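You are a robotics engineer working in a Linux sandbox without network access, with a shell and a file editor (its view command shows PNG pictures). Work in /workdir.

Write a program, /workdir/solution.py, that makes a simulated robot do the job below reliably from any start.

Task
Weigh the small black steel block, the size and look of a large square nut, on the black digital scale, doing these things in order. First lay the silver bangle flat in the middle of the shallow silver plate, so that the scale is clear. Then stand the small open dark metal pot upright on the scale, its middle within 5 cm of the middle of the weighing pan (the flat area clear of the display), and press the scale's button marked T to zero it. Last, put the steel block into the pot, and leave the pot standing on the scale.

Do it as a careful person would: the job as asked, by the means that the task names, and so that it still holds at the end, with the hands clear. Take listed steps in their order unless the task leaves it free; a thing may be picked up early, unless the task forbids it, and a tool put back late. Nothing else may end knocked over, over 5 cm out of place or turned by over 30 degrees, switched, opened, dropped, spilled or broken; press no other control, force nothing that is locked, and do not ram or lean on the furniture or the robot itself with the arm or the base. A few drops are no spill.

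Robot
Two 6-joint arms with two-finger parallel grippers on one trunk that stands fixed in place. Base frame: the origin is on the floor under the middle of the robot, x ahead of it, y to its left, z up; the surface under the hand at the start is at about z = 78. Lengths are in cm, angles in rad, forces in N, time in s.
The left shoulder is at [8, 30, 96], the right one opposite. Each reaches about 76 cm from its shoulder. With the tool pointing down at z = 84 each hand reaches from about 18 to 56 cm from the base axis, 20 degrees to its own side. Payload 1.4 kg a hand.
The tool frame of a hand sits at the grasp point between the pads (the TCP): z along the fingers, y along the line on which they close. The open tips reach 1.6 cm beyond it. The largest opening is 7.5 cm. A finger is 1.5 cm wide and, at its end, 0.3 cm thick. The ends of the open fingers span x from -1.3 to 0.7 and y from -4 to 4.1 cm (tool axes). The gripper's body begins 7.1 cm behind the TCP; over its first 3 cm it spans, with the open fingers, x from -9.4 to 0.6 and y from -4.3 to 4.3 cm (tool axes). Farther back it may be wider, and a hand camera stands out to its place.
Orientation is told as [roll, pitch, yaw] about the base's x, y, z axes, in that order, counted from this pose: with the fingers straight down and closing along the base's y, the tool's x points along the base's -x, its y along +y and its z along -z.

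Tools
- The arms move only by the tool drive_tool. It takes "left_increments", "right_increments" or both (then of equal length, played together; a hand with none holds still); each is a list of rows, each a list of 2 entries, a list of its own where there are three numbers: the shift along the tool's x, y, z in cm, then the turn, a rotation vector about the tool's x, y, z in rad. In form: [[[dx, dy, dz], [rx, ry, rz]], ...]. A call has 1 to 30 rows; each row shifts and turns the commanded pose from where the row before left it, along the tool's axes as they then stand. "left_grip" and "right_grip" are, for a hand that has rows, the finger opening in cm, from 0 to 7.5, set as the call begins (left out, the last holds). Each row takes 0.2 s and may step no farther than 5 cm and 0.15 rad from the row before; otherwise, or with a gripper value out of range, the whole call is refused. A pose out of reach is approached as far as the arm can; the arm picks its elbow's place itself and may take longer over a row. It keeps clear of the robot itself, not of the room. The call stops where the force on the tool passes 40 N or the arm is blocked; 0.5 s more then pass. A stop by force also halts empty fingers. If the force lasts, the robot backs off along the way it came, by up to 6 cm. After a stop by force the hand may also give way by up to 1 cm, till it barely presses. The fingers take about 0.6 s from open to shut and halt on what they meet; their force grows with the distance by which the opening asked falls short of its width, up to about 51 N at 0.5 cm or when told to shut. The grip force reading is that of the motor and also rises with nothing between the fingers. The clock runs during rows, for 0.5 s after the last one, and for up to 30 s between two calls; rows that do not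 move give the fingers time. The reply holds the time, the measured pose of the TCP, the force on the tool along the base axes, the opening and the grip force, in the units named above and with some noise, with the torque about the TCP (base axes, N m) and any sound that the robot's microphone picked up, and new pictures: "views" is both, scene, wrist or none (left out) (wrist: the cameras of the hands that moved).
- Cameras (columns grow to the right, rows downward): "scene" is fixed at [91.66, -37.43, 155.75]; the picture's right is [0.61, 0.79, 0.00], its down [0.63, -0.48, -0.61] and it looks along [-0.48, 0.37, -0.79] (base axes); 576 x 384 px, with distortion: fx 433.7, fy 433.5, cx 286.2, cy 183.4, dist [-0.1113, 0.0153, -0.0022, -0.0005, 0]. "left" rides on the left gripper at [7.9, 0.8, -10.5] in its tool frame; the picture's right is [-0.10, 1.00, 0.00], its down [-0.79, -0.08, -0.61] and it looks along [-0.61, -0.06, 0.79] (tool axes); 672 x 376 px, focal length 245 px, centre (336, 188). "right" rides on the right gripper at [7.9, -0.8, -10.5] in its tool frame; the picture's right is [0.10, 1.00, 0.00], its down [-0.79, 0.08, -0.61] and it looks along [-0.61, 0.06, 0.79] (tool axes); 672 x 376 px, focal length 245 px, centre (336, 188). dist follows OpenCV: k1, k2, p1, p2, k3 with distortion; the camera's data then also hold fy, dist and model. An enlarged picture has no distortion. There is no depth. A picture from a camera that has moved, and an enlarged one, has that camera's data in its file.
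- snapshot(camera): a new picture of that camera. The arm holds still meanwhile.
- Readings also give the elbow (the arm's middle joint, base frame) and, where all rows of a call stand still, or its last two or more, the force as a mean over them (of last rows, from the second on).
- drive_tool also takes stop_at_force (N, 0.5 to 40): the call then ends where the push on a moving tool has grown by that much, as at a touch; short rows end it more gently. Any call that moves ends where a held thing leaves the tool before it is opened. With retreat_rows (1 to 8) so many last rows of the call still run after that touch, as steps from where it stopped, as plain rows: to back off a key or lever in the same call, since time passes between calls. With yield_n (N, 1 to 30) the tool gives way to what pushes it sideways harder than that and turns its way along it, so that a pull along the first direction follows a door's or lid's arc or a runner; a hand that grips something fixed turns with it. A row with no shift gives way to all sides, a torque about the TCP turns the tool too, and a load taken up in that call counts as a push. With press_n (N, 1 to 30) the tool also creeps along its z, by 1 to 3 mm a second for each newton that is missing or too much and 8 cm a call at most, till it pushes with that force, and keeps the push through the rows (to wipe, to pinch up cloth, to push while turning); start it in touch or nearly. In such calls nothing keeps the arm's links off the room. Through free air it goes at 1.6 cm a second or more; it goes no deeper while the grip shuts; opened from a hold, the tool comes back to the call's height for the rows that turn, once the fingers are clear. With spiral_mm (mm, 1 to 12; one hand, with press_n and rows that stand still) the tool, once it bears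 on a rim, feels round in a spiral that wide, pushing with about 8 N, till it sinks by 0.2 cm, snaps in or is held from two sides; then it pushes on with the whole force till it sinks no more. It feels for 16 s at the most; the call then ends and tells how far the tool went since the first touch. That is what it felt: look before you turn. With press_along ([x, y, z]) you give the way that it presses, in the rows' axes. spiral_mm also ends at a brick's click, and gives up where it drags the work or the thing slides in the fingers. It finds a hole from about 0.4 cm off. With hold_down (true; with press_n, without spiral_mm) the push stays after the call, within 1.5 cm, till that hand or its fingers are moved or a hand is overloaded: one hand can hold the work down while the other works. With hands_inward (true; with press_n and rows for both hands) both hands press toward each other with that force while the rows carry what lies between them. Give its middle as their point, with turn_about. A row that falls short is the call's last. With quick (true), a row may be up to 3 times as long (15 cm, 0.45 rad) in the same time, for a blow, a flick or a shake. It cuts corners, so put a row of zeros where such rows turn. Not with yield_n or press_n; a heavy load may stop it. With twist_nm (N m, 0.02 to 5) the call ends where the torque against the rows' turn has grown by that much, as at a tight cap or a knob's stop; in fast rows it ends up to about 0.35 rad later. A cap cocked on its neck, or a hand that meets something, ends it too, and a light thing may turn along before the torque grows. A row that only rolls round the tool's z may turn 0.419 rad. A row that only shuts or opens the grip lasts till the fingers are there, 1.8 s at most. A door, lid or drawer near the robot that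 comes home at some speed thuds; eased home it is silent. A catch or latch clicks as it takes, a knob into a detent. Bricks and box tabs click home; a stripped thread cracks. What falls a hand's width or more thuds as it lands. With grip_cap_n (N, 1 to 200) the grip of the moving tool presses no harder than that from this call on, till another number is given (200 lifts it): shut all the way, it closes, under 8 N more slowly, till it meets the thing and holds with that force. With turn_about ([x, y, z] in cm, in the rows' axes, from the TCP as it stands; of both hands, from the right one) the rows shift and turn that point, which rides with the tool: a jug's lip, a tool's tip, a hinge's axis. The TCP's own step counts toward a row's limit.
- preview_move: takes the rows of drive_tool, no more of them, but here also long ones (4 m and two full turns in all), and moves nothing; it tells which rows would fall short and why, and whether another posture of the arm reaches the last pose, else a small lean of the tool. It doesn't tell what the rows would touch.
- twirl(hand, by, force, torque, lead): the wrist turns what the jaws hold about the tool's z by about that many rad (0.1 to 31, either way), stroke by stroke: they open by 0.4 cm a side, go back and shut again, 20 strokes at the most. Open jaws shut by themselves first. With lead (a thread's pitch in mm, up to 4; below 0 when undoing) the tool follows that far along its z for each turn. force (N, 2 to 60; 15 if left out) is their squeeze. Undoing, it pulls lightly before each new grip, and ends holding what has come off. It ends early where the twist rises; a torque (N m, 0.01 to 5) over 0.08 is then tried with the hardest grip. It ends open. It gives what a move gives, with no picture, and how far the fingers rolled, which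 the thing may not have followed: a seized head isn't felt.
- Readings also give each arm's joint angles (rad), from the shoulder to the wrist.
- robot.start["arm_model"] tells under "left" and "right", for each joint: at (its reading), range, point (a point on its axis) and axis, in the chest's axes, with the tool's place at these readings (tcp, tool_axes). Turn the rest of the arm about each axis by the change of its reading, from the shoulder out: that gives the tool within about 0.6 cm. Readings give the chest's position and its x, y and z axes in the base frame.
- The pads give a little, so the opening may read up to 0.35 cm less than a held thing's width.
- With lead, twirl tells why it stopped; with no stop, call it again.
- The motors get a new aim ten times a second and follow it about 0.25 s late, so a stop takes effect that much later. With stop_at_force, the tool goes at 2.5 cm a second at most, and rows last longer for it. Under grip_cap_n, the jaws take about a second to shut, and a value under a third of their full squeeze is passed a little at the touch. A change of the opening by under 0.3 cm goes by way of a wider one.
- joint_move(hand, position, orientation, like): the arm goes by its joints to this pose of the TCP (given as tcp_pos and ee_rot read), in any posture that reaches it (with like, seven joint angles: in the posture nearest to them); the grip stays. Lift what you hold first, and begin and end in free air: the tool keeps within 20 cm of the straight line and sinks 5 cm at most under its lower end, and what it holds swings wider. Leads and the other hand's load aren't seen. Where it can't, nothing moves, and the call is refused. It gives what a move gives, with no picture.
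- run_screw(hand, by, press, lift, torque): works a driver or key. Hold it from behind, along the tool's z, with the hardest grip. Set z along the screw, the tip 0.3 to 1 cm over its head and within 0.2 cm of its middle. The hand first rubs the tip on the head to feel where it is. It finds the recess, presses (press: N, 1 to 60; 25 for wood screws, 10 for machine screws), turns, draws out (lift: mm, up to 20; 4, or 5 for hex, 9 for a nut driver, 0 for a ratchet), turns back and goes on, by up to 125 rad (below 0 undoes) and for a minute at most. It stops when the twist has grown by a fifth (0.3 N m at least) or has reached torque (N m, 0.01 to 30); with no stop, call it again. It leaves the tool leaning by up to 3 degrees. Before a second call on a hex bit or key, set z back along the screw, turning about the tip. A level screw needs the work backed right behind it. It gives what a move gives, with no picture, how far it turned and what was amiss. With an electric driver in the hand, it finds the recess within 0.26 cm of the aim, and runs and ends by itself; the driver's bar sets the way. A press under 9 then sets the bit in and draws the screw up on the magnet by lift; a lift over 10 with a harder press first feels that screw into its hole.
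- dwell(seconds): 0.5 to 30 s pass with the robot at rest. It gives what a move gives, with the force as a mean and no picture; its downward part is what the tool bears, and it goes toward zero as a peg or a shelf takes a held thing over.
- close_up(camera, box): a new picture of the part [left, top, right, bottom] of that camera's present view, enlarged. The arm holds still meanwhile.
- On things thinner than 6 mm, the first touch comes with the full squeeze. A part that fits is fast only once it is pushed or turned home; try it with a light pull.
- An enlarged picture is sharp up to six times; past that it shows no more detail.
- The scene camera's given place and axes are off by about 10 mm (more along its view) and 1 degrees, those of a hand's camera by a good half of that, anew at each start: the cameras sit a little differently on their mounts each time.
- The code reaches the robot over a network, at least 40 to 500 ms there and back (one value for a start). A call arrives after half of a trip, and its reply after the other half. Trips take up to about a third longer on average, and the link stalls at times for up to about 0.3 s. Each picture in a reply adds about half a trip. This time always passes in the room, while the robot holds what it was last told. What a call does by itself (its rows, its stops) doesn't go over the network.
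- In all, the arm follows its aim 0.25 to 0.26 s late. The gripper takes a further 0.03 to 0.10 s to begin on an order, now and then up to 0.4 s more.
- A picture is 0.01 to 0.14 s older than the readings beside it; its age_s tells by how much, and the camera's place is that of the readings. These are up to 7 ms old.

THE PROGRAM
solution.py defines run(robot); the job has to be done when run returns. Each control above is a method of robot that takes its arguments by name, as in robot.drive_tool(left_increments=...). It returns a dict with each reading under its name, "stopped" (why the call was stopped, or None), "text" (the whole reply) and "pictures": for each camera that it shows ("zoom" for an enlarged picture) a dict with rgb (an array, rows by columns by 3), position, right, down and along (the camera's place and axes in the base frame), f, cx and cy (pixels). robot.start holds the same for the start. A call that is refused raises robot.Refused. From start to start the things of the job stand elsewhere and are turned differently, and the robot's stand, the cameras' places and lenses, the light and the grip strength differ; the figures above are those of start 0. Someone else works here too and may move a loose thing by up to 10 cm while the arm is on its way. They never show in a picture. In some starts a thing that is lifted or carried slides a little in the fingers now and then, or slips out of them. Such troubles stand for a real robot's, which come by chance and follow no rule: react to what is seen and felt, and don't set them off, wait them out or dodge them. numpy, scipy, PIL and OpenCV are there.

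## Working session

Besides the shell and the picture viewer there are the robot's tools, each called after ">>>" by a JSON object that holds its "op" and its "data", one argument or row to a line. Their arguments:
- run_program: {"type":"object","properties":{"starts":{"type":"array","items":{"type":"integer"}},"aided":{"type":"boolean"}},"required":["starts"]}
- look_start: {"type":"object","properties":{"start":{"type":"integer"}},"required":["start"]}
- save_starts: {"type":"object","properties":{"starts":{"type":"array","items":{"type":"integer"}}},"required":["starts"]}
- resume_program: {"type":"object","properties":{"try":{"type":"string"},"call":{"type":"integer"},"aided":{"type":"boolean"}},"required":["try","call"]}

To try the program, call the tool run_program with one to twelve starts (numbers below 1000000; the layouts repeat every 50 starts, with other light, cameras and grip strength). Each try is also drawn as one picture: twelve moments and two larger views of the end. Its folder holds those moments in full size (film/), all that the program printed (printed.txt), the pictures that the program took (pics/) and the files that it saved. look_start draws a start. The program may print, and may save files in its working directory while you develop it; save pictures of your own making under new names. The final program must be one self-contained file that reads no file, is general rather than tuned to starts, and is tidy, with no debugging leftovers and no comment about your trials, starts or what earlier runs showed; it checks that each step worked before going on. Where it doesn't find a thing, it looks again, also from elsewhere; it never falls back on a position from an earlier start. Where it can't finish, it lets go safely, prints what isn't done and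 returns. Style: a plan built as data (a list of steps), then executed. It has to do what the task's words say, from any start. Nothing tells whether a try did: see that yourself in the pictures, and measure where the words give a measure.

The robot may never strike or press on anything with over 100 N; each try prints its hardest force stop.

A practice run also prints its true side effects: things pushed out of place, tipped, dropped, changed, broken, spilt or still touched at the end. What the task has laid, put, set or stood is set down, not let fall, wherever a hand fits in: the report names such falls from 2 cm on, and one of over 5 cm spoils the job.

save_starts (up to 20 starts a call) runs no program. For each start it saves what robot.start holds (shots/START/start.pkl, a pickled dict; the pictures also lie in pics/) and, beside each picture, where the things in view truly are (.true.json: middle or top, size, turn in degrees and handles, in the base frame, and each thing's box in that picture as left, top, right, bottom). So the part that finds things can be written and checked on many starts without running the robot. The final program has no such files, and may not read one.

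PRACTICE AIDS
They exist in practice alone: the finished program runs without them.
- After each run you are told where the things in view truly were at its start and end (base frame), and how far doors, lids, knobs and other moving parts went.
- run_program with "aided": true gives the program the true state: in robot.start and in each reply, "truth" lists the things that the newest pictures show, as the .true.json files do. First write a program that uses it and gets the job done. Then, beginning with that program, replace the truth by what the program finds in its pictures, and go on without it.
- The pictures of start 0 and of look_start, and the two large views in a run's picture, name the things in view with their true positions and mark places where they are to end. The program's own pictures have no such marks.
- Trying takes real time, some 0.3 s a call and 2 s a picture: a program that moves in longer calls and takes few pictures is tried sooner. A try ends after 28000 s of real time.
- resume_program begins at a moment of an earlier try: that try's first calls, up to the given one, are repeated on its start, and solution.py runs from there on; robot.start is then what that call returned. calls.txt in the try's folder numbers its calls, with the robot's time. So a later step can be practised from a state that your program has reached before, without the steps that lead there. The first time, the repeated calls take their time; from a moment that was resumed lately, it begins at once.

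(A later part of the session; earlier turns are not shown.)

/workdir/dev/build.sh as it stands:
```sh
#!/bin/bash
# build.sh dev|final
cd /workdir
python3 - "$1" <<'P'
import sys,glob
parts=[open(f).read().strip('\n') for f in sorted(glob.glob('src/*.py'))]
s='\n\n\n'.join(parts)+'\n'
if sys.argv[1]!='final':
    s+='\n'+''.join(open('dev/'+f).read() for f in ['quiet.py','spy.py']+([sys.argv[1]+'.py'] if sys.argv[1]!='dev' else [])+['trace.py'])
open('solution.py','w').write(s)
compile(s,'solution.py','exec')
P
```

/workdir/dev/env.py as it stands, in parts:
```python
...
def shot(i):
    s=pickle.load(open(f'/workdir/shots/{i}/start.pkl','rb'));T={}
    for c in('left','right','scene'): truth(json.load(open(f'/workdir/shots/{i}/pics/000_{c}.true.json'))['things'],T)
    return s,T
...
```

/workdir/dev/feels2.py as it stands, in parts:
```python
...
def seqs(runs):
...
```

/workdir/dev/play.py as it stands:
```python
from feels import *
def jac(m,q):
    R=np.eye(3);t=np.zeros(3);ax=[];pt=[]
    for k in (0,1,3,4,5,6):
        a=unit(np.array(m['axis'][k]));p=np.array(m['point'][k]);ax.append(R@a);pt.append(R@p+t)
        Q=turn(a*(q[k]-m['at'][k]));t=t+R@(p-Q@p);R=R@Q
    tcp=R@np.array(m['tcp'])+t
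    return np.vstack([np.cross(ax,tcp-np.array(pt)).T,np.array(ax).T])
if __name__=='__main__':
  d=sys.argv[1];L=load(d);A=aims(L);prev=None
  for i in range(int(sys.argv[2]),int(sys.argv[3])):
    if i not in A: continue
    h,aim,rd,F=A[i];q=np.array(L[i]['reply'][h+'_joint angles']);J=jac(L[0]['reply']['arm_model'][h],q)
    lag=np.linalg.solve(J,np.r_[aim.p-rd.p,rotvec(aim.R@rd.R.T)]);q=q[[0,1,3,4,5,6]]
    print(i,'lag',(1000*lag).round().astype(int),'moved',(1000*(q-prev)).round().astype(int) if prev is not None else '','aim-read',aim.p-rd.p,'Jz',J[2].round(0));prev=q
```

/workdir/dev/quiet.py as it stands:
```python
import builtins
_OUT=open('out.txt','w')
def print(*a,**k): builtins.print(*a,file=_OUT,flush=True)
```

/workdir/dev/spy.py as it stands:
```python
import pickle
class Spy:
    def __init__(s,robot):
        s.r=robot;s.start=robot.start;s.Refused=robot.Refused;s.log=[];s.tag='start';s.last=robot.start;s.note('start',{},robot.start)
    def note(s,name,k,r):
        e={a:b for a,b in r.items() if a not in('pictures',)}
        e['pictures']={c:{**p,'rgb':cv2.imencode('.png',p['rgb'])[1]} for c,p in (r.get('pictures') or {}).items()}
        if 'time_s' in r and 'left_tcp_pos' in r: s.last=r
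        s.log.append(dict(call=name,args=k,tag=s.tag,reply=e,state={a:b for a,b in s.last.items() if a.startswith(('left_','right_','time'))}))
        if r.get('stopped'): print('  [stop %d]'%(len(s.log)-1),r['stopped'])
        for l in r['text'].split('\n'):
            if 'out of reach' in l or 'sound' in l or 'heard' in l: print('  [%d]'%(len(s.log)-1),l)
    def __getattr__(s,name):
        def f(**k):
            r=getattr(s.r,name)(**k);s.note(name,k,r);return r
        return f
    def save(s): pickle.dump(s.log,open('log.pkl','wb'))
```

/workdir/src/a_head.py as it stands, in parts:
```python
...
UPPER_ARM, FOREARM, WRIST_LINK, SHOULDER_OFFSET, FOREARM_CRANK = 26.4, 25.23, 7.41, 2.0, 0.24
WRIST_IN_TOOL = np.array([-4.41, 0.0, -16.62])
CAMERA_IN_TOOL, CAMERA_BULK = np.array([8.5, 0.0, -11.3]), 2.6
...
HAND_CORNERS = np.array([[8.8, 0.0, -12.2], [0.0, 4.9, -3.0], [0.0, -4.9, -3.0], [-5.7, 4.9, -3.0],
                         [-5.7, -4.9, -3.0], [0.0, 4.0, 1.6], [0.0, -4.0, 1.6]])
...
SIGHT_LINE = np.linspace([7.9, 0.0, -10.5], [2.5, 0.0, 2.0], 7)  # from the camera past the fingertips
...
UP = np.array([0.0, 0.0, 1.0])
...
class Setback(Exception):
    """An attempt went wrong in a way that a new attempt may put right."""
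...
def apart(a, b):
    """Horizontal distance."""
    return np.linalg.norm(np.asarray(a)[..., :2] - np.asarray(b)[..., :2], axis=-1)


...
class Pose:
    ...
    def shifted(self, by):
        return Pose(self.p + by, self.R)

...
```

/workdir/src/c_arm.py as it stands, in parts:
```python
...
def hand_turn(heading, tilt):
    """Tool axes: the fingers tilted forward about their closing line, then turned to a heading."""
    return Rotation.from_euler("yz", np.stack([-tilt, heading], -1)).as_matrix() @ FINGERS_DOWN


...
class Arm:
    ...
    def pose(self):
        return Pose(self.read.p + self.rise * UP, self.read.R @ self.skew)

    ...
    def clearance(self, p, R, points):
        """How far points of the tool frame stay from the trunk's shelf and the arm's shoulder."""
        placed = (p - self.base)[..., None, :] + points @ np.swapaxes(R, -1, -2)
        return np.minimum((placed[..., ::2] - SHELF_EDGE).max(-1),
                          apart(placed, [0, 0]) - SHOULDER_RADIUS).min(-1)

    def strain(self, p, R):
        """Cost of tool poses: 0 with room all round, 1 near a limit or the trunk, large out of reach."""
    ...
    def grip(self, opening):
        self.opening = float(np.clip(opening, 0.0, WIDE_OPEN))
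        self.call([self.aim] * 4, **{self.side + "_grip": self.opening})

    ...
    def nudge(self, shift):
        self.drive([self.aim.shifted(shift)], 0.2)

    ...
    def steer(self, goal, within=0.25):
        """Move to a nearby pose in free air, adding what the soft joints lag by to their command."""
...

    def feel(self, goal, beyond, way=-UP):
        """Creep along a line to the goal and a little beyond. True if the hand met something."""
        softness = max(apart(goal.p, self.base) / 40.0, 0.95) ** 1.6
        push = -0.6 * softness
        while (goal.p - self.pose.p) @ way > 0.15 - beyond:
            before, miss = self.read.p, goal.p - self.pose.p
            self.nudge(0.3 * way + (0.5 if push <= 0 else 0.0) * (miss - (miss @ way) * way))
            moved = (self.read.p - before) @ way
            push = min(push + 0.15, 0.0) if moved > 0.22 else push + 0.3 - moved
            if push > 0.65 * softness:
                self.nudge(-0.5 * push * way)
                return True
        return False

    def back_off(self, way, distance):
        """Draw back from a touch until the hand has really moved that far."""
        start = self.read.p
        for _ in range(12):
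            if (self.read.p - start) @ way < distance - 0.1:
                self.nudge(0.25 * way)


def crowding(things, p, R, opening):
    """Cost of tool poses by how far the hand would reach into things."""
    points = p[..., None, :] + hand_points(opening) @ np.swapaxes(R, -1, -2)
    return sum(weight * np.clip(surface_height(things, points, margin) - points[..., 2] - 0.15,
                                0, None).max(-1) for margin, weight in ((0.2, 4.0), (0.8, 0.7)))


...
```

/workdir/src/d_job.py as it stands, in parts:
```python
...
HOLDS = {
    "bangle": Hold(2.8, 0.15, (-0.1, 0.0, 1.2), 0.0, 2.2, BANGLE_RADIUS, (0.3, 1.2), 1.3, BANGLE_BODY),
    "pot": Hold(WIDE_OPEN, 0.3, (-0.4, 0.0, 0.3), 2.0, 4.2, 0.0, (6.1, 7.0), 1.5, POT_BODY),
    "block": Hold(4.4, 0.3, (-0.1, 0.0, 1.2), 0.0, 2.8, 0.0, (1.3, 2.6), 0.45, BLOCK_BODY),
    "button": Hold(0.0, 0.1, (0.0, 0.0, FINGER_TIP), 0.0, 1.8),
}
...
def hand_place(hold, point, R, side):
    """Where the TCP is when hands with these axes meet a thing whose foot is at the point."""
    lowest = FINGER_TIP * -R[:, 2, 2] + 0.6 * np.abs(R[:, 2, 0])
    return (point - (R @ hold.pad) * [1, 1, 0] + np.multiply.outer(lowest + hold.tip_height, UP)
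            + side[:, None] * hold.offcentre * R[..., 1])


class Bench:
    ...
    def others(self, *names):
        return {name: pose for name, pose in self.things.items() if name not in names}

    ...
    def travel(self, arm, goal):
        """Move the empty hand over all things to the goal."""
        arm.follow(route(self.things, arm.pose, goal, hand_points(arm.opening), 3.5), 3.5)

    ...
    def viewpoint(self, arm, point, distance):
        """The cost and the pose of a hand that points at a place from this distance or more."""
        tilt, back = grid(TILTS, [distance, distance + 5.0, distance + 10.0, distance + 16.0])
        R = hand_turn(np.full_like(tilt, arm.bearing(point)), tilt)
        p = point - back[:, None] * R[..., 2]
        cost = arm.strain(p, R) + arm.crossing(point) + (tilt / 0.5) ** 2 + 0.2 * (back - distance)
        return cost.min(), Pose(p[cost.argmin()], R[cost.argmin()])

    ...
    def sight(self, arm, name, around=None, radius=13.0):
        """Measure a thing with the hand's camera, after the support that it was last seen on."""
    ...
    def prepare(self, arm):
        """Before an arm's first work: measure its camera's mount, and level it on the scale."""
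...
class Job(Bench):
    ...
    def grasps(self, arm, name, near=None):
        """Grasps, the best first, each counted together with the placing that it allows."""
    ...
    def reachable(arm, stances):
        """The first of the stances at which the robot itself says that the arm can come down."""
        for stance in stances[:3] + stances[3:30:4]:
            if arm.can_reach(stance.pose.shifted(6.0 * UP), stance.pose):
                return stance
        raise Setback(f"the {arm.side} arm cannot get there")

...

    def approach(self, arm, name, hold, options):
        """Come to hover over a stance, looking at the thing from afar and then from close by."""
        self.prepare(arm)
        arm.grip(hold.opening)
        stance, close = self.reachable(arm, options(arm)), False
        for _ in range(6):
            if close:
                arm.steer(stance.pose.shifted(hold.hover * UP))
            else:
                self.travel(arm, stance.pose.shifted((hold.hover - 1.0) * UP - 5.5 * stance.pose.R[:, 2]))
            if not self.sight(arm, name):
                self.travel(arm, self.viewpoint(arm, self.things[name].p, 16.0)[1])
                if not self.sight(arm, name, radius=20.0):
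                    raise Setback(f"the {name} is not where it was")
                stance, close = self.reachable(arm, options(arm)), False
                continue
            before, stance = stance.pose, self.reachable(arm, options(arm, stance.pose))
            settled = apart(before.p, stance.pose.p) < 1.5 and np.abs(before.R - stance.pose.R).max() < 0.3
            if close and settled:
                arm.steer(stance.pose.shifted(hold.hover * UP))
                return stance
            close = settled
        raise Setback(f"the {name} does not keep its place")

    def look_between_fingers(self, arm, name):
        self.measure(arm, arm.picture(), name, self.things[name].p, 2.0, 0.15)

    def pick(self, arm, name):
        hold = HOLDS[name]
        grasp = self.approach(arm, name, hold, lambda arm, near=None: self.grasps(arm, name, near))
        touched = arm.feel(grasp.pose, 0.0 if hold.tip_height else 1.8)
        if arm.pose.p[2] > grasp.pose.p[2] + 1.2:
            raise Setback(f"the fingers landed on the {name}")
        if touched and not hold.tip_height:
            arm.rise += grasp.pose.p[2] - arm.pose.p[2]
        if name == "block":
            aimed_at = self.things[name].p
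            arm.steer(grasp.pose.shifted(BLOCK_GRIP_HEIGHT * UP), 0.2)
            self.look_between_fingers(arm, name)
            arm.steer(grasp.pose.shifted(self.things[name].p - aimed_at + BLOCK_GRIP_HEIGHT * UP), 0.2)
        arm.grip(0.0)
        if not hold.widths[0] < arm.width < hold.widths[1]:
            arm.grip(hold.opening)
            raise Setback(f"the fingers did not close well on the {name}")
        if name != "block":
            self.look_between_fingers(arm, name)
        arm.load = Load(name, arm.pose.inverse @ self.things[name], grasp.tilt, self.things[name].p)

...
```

```bash
cd /workdir && cat > dev/t.py <<'P'
from feels2 import *
R=[];C=[]
for s in seqs([8,10,11]):
    if s['tag'].startswith('10_7') : continue
    m=s['moved'];rest=np.cumsum(m[::-1])[::-1]-m
    st=0
    for k in range(len(m)):
        st=st+1 if m[k]<.1 else 0
        if rest[k]>.45: R.append((s['r'],s['lag'][k],st,s['F'][k][2],s['J'][k][1],s['kind']=='stand2',s['tag'],k))
    if s['hit']=='T': C.append((s['r'],s['lag'][-1],st,s['F'][-1][2],s['J'][-1][1],s['kind']=='stand2'))
A=np.array([r[:6] for r in R],float)
for lo,hi in((15,30),(30,38),(38,45),(45,52),(52,58),(58,70)):
    b=A[(A[:,0]>=lo)&(A[:,0]<hi)&(A[:,5]==0)];p=A[(A[:,0]>=lo)&(A[:,0]<hi)&(A[:,5]==1)]
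    print(lo,hi,len(b),'lag top',np.sort(b[:,1])[::-1][:5],'stall1',np.sort(b[b[:,2]>=1,1])[::-1][:4],'stall2',np.sort(b[b[:,2]>=2,1])[::-1][:3],'Fz',np.sort(b[:,3])[::-1][:4],'sh',np.sort(b[:,4])[::-1][:4].round(),'pot',np.sort(p[:,1])[::-1][:2])
print([(r[6],r[7],round(r[1],1)) for r in R if r[1]>0.022*r[0]+.1][:20])
P
python3 dev/t.py
```

```text
15 30 75 lag top [0.54 0.49 0.48 0.48 0.47] stall1 [0.38 0.34 0.34 0.14] stall2 [0.34 0.11 0.1 ] Fz [3.9 3.5 3.1 2.9] sh [14. 13. 12. 11.] pot []
30 38 221 lag top [0.69 0.66 0.63 0.63 0.62] stall1 [0.5  0.48 0.46 0.44] stall2 [0.5 0.3 0.3] Fz [3.3 3.  3.  2.9] sh [19. 16. 15. 15.] pot []
38 45 238 lag top [1.14 0.96 0.93 0.91 0.91] stall1 [0.71 0.62 0.6  0.53] stall2 [0.6  0.31 0.23] Fz [4.3 3.8 3.3 3.2] sh [22. 19. 19. 18.] pot [0.12 0.11]
45 52 421 lag top [0.96 0.93 0.92 0.88 0.88] stall1 [0.85 0.83 0.79 0.78] stall2 [0.85 0.78 0.64] Fz [3.4 3.3 3.2 3. ] sh [20. 20. 20. 20.] pot [0.08 0.04]
52 58 258 lag top [1.08 1.04 1.03 0.98 0.97] stall1 [0.98 0.95 0.94 0.94] stall2 [0.94 0.84 0.73] Fz [2.8 2.7 2.6 2.6] sh [22. 22. 20. 20.] pot [0.14 0.04]
58 70 238 lag top [1.22 1.18 1.16 1.15 1.15] stall1 [1.18 1.05 1.04 1.03] stall2 [1.03 1.02 0.98] Fz [2.7 2.6 2.5 2.5] sh [19. 18. 18. 18.] pot [-0.4  -0.44]
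[('08_3:299', 19, np.float64(1.1))]
```

```bash
cd /workdir && grep -n -A16 "put the steel" runs/011_start12/out.txt | cut -c1-130 | head -18; grep -A12 "put the steel" runs/011_start5/out.txt | cut -c1-130; cat > dev/t.py <<'P'
from env import *
s,T=shot(12)
class R: start=s
j=Job(R);j.things=T;T['pot']=Pose(np.array([35.2,.4,79.8]));del T['bangle']
for a in j.arms:
  for g in j.grasps(a,'block')[:4]:
    p,Rm=g.pose.p,g.pose.R
    print(a.side,'%.2f'%g.cost,np.degrees(g.tilt).round(),'head',np.degrees(np.arctan2(-Rm[1,0],-Rm[0,0])).round(),a.strain(p,Rm),a.clearance(p,Rm,SIGHT_LINE),a.clearance(p,Rm,HAND_CORNERS))
a=j.arms[0]
for h in (0,-80,-90,-100):
  for t in (0,.1,.2,.3,.4):
    Rm=hand_turn(np.radians([h]),np.array([t]));p=hand_place(HOLDS['block'],T['block'].p,Rm,np.ones(1))
    print(h,t,a.strain(p,Rm),a.strain(p+4.8*UP,Rm),a.clearance(p,Rm,SIGHT_LINE),a.clearance(p,Rm,HAND_CORNERS),crowding(j.others('block'),p,Rm,4.4))
P
python3 dev/t.py
```

```text
62:Step: put the steel block into the pot
63-  [180] left   block  m0.85 v1.00 n0.53 err [-0.47 -1.3   0.  ] lift 0.08 slant [-0. -0.] 
64-  [183] left   block  m0.35 v1.00 n0.32 err [ 0.09 -1.17  0.  ] lift -0.00 slant [-0. -0.] MISS
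65-  [183] left   block  m0.38 v1.00 n0.31 err [-0.31 -1.11  0.  ] lift 0.08 slant [-0. -0.] MISS
66-  [185] left   block  m0.98 v1.00 n0.00 err [-0.52 -1.04  0.  ] lift 0.01 slant [-0.  0.] 
67-  [188] left   block  m0.87 v1.00 n0.54 err [-0.56 -1.32  0.  ] lift 0.08 slant [-0. -0.] 
68-  [191] left   block  m0.42 v1.00 n0.00 err [-0.45 -1.11  0.  ] lift 0.10 slant [-0. -0.] MISS
69-  [191] left   block  m0.42 v1.00 n0.00 err [-0.45 -1.1   0.  ] lift 0.11 slant [-0. -0.] MISS
70-  [193] left   block  m0.98 v1.00 n0.00 err [-0.57 -1.02  0.  ] lift 0.01 slant [-0.  0.] 
71-  [196] left   block  m0.86 v1.00 n0.53 err [-0.55 -1.3   0.  ] lift 0.07 slant [-0. -0.] 
72-  [199] left   block  m0.43 v1.00 n0.17 err [-0.5  -1.12  0.  ] lift 0.08 slant [ 0. -0.] MISS
73-  [199] left   block  m0.43 v1.00 n0.31 err [-0.5  -1.12  0.  ] lift 0.08 slant [ 0. -0.] MISS
74-  [201] left   block  m0.98 v1.00 n0.00 err [-0.6  -1.02  0.  ] lift -0.00 slant [-0.  0.] 
75-Setback: the block does not keep its place
76-  [204] zoom   scale  m0.92 v0.88 n0.63 err [-0.52 -1.23  0.  ]  
77-  [205] zoom   plate  m0.95 v1.00 n0.40 err [-0.43 -0.95  0.  ]  
78-  [206] zoom   pot    m0.89 v1.00 n0.38 err [-0.78 -1.24  0.05]  
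--
Step: put the steel block into the pot
  [177] left   block  m0.84 v1.00 n0.43 err [-0.37 -1.24  0.  ] lift 0.12 slant [0. 0.] 
  [180] left   block  m0.52 v1.00 n0.48 err [-0.63 -0.9   0.  ] lift 0.05 slant [-0.  0.] MISS
  [180] left   block  m0.52 v1.00 n0.48 err [-0.63 -0.9   0.  ] lift 0.05 slant [-0.  0.] MISS
  [182] left   block  m0.90 v1.00 n0.00 err [-0.57 -1.2   0.  ] lift -0.01 slant [-0.  0.] 
  [185] left   block  m0.87 v1.00 n0.32 err [-0.37 -1.19  0.  ] lift 0.08 slant [-0.  0.] 
  [188] left   block  m0.53 v1.00 n0.48 err [-0.58 -0.8   0.  ] lift 0.01 slant [-0.  0.] MISS
  [188] left   block  m0.53 v1.00 n0.48 err [-0.58 -0.8   0.  ] lift 0.00 slant [-0.  0.] MISS
  [206] feel True [-0.06  0.01  0.14] rise -0.04
  [210] left   block  m0.31 v1.00 n0.22 err [-0.51 -1.15  0.  ] lift 0.00 slant [0. 0.] MISS
  [212] grip left 2.19 tilt 0 r 19
  [217] left   scale  m0.86 v0.61 n0.39 err [-0.45 -1.43  0.  ] lift 0.35 slant [-0.6  1.1] 
  [217] left   pot    m0.72 v0.84 n0.23 err [-0.4  -1.19  0.05] lift 0.19 slant [-0.3  0. ] 
left 3.51 15.0 head 1.0 0.0 -2.2604931928372487 2.7074602329484776
left 3.54 12.0 head 1.0 0.0 -1.8835433336761547 3.102154477688498
left 3.55 18.0 head 1.0 0.04021803410697467 -2.6545451064539947 2.0906405709985485
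left 3.59 9.0 head 1.0 0.0 -1.5247287223331725 3.398163634922251
right 8.65 21.0 head 12.0 0.2672309873425949 -3.064619005621351 1.4447926993899198
right 8.71 24.0 head 12.0 0.7168959291034751 -3.4895909062856063 0.771686842246325
right 10.55 18.0 head 91.0 6.167842379958119 4.948840912509256 -0.05955278675888742
right 10.64 27.0 head 91.0 5.982686914777567 4.944091959419763 -0.043057318832888214
0 0 [0.] [0.] [-0.57] [4.42] [0.]
0 0.1 [0.] [0.] [-1.16] [3.62] [0.]
0 0.2 [0.] [0.] [-1.82] [2.98] [0.]
0 0.3 [0.01] [0.] [-2.55] [2.26] [0.]
0 0.4 [0.53] [0.03] [-3.33] [1.02] [0.]
-80 0 [4.75] [0.61] [3.6] [0.07] [0.]
-80 0.1 [5.56] [0.59] [3.32] [-0.01] [0.]
-80 0.2 [6.37] [0.59] [3.14] [-0.08] [0.]
-80 0.3 [7.16] [0.64] [2.98] [-0.15] [0.]
-80 0.4 [7.93] [0.72] [2.84] [-0.22] [0.]
-90 0 [5.39] [0.61] [4.91] [0.01] [0.]
-90 0.1 [5.39] [0.61] [4.91] [0.01] [0.]
-90 0.2 [5.39] [0.61] [4.91] [0.01] [0.]
-90 0.3 [5.39] [0.64] [4.91] [0.01] [0.]
-90 0.4 [5.39] [0.72] [4.91] [0.01] [0.]
-100 0 [15.63] [0.61] [5.36] [-0.89] [0.]
-100 0.1 [14.73] [0.59] [5.35] [-0.81] [0.]
-100 0.2 [13.73] [0.59] [5.32] [-0.72] [0.]
-100 0.3 [12.64] [0.64] [5.3] [-0.63] [0.]
-100 0.4 [11.47] [0.72] [5.27] [-0.53] [0.]
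```

```bash
cd /workdir && python3 - <<'P'
def sub(f,a,b):
    s=open('src/'+f).read();assert s.count(a)==1,(f,a,s.count(a));open('src/'+f,'w').write(s.replace(a,b))
s=open('src/c_arm.py').read()
a=s.index('    def feel(');b=s.index('    def back_off(')
s=s[:a]+'''    def feel(self, goal, beyond, way=-UP):
        """Creep along a line to the goal and a little beyond. True if the hand met something."""
        play, push = JOINT_PLAY * max(apart(goal.p, self.base), 25.0), 0.0
        while (goal.p - self.pose.p) @ way > 0.15 - beyond:
            before, miss = self.read.p, goal.p - self.pose.p
            self.nudge(0.3 * way + (0.4 if push <= 0 else 0.0) * (miss - (miss @ way) * way))
            push = (self.aim.p - self.read.p) @ way - play
            if push > (0.4 if (self.read.p - before) @ way < 0.15 else 0.9):
                self.nudge(-push * way)
                return True
        return False

'''+s[b:]
open('src/c_arm.py','w').write(s)
sub('a_head.py',"WRIST_IN_TOOL =","JOINT_PLAY = 0.019           # how far the hand may trail its command in free air, per cm of reach\nWRIST_IN_TOOL =")
sub('d_job.py',"grasp.pose.p[2] + 1.2:","grasp.pose.p[2] + 1.6:")
s=open('src/d_job.py').read()
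a=s.index('    def approach(');b=s.index('    def look_between_fingers(')
s=s[:a]+'''    def approach(self, arm, name, hold, options):
        """Come to hover over a stance, looking at the thing from afar and then from close by.

        Where these looks miss it, a look from higher up tells whether it has moved or is just hidden.
        """
        self.prepare(arm)
        arm.grip(hold.opening)
        stance, close, hidden = self.reachable(arm, options(arm)), False, False
        for _ in range(8):
            if close:
                arm.steer(stance.pose.shifted(hold.hover * UP))
            else:
                self.travel(arm, stance.pose.shifted((hold.hover - 1.0) * UP - 5.5 * stance.pose.R[:, 2]))
            if not self.sight(arm, name) and not hidden:
                expected = self.things[name].p
                self.travel(arm, self.viewpoint(arm, expected, 16.0)[1])
                if not self.sight(arm, name, radius=20.0):
                    raise Setback(f"the {name} is not where it was")
                hidden = apart(self.things[name].p, expected) < 1.5
                stance, close = self.reachable(arm, options(arm)), False
                continue
            before, stance = stance.pose, self.reachable(arm, options(arm, stance.pose))
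            settled = apart(before.p, stance.pose.p) < 1.5 and np.abs(before.R - stance.pose.R).max() < 0.3
            if close and settled:
                arm.steer(stance.pose.shifted(hold.hover * UP))
                return stance
            close = settled
        raise Setback(f"the {name} does not keep its place")

'''+s[b:]
open('src/d_job.py','w').write(s)
P
grep -h -B3 -A3 "MISS" runs/011_start{7,14,15,16,18,19}/out.txt | grep MISS | cut -c1-120;  grep -h "true " runs/011_*/out.txt | head -30
```

```text
  [81] right  pot    m0.10 v1.00 n0.06 err [ 4.4  -4.95  0.05] lift -0.05 slant [-0.1 -0.1] MISS
  [200] left   block  m0.36 v1.00 n0.33 err [-0.38 -0.1   0.  ] lift -0.00 slant [-0.  0.] MISS
  [195] left   block  m0.63 v1.00 n0.48 err [-0.08  0.02  0.  ] lift -0.05 slant [0. 0.] MISS
  [213] left   block  m0.46 v1.00 n0.27 err [-0.31 -0.91  0.  ] lift 0.01 slant [ 0. -0.] MISS
  [87] right  pot    m0.37 v1.00 n0.31 err [0.99 5.74 0.05] lift 0.46 slant [-0.2  0.5] MISS
  [79] zoom   plate  m0.46 v1.00 n0.35 err [ 2.58 -0.72  0.  ]  MISS
  [215] left   block  m0.51 v1.00 n0.40 err [0.05 0.05 0.  ] lift -0.02 slant [0. 0.] MISS
   true bangle [54.8   0.   79.68] -> [55.    0.2  79.88] tilt 4
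   true bangle [35.1   0.   79.68] -> [35.   -0.4  79.78] tilt 0
   true bangle [41.8   0.   79.68] -> [41.7  -0.3  79.68] tilt 0
   true plate [44.5 29.6 78. ] -> [44.5 29.3 78. ] tilt 0
   true bangle [48.8   0.5  79.68] -> [49.1   0.2  79.78] tilt 1
   true bangle [57.5  -5.   79.68] -> [57.9  -4.9  79.78] tilt 1
   true pot [ 61.8  -23.7   77.95] -> [ 64.6  -32.    77.95] tilt 0
   true bangle [48.8  -8.7  79.68] -> [48.8  -9.1  79.78] tilt 0
   true bangle [43.2   0.   79.68] -> [43.4  -0.6  79.78] tilt 0
   true pot [43.6   0.5  79.75] -> [43.3   0.6  79.75] tilt 0
   true bangle [52.    0.   79.68] -> [52.3  -0.3  79.78] tilt 2
   true pot [49.2  -9.3  79.75] -> [49.   -9.6  79.75] tilt 0
   true pot [ 42.5  -18.1   77.95] -> [ 35.9  -16.5   77.95] tilt 0
   true pot [ 43.9  -13.7   77.95] -> [36.2  -8.6  77.95] tilt 0
```

```bash
cd /workdir && grep -B3 -A6 "\[79\] zoom" runs/011_start18/out.txt | cut -c1-120; grep -l "\[200\] left   block  m0.36" runs/011*/out.txt; python3 dev/seen.py 11_18:79,80 11_7:200 11_14:195 11_15:213 11_19:215 full
```

```text
  [62] left   plate  m0.87 v0.82 n0.46 err [0.23 0.15 0.  ] lift 0.03 slant [0.3 0.1] 
  [74] feel True [0.14 0.01 0.32] rise 0.14
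  [78] zoom   scale  m0.88 v0.99 n0.51 err [ 0.   -0.73  0.  ]  
  [79] zoom   plate  m0.46 v1.00 n0.35 err [ 2.58 -0.72  0.  ]  MISS
  [80] scene  plate  m0.98 v1.00 n0.54 err [ 2.2  -0.57  0.  ]  
  [81] zoom   plate  m0.92 v1.00 n0.37 err [ 2.14 -0.58  0.  ]  
  [82] zoom   pot    m0.89 v1.00 n0.48 err [ 0.42 -1.1   0.05]  
  [83] zoom   bangle m0.89 v1.00 n0.21 err [ 1.95 -0.48  0.12]  
  [84] zoom   block  m0.94 v1.00 n0.55 err [ 0.96 -0.42  0.  ]  
Step: stand the pot on the middle of the weighing pan
runs/011_start7/out.txt
```

View /workdir/dev/w.png

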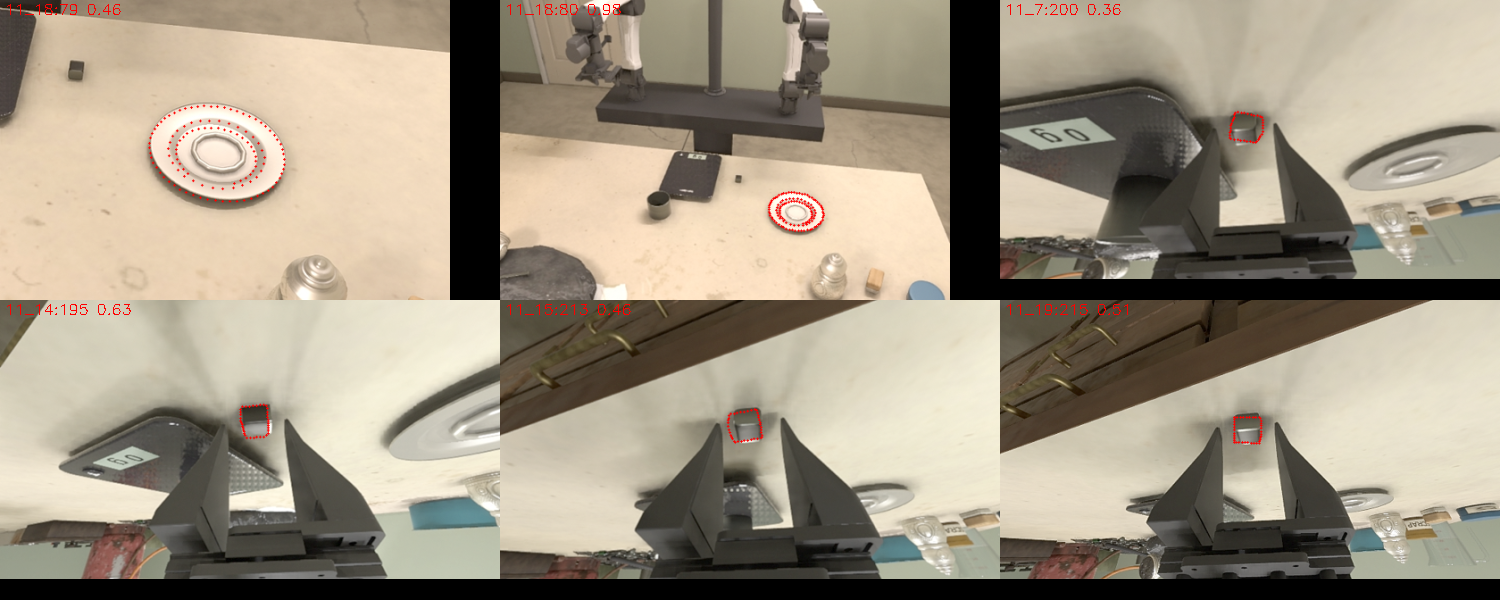

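```bash
cd /workdir && dev/build.sh dev
```

```text
(no output)
```

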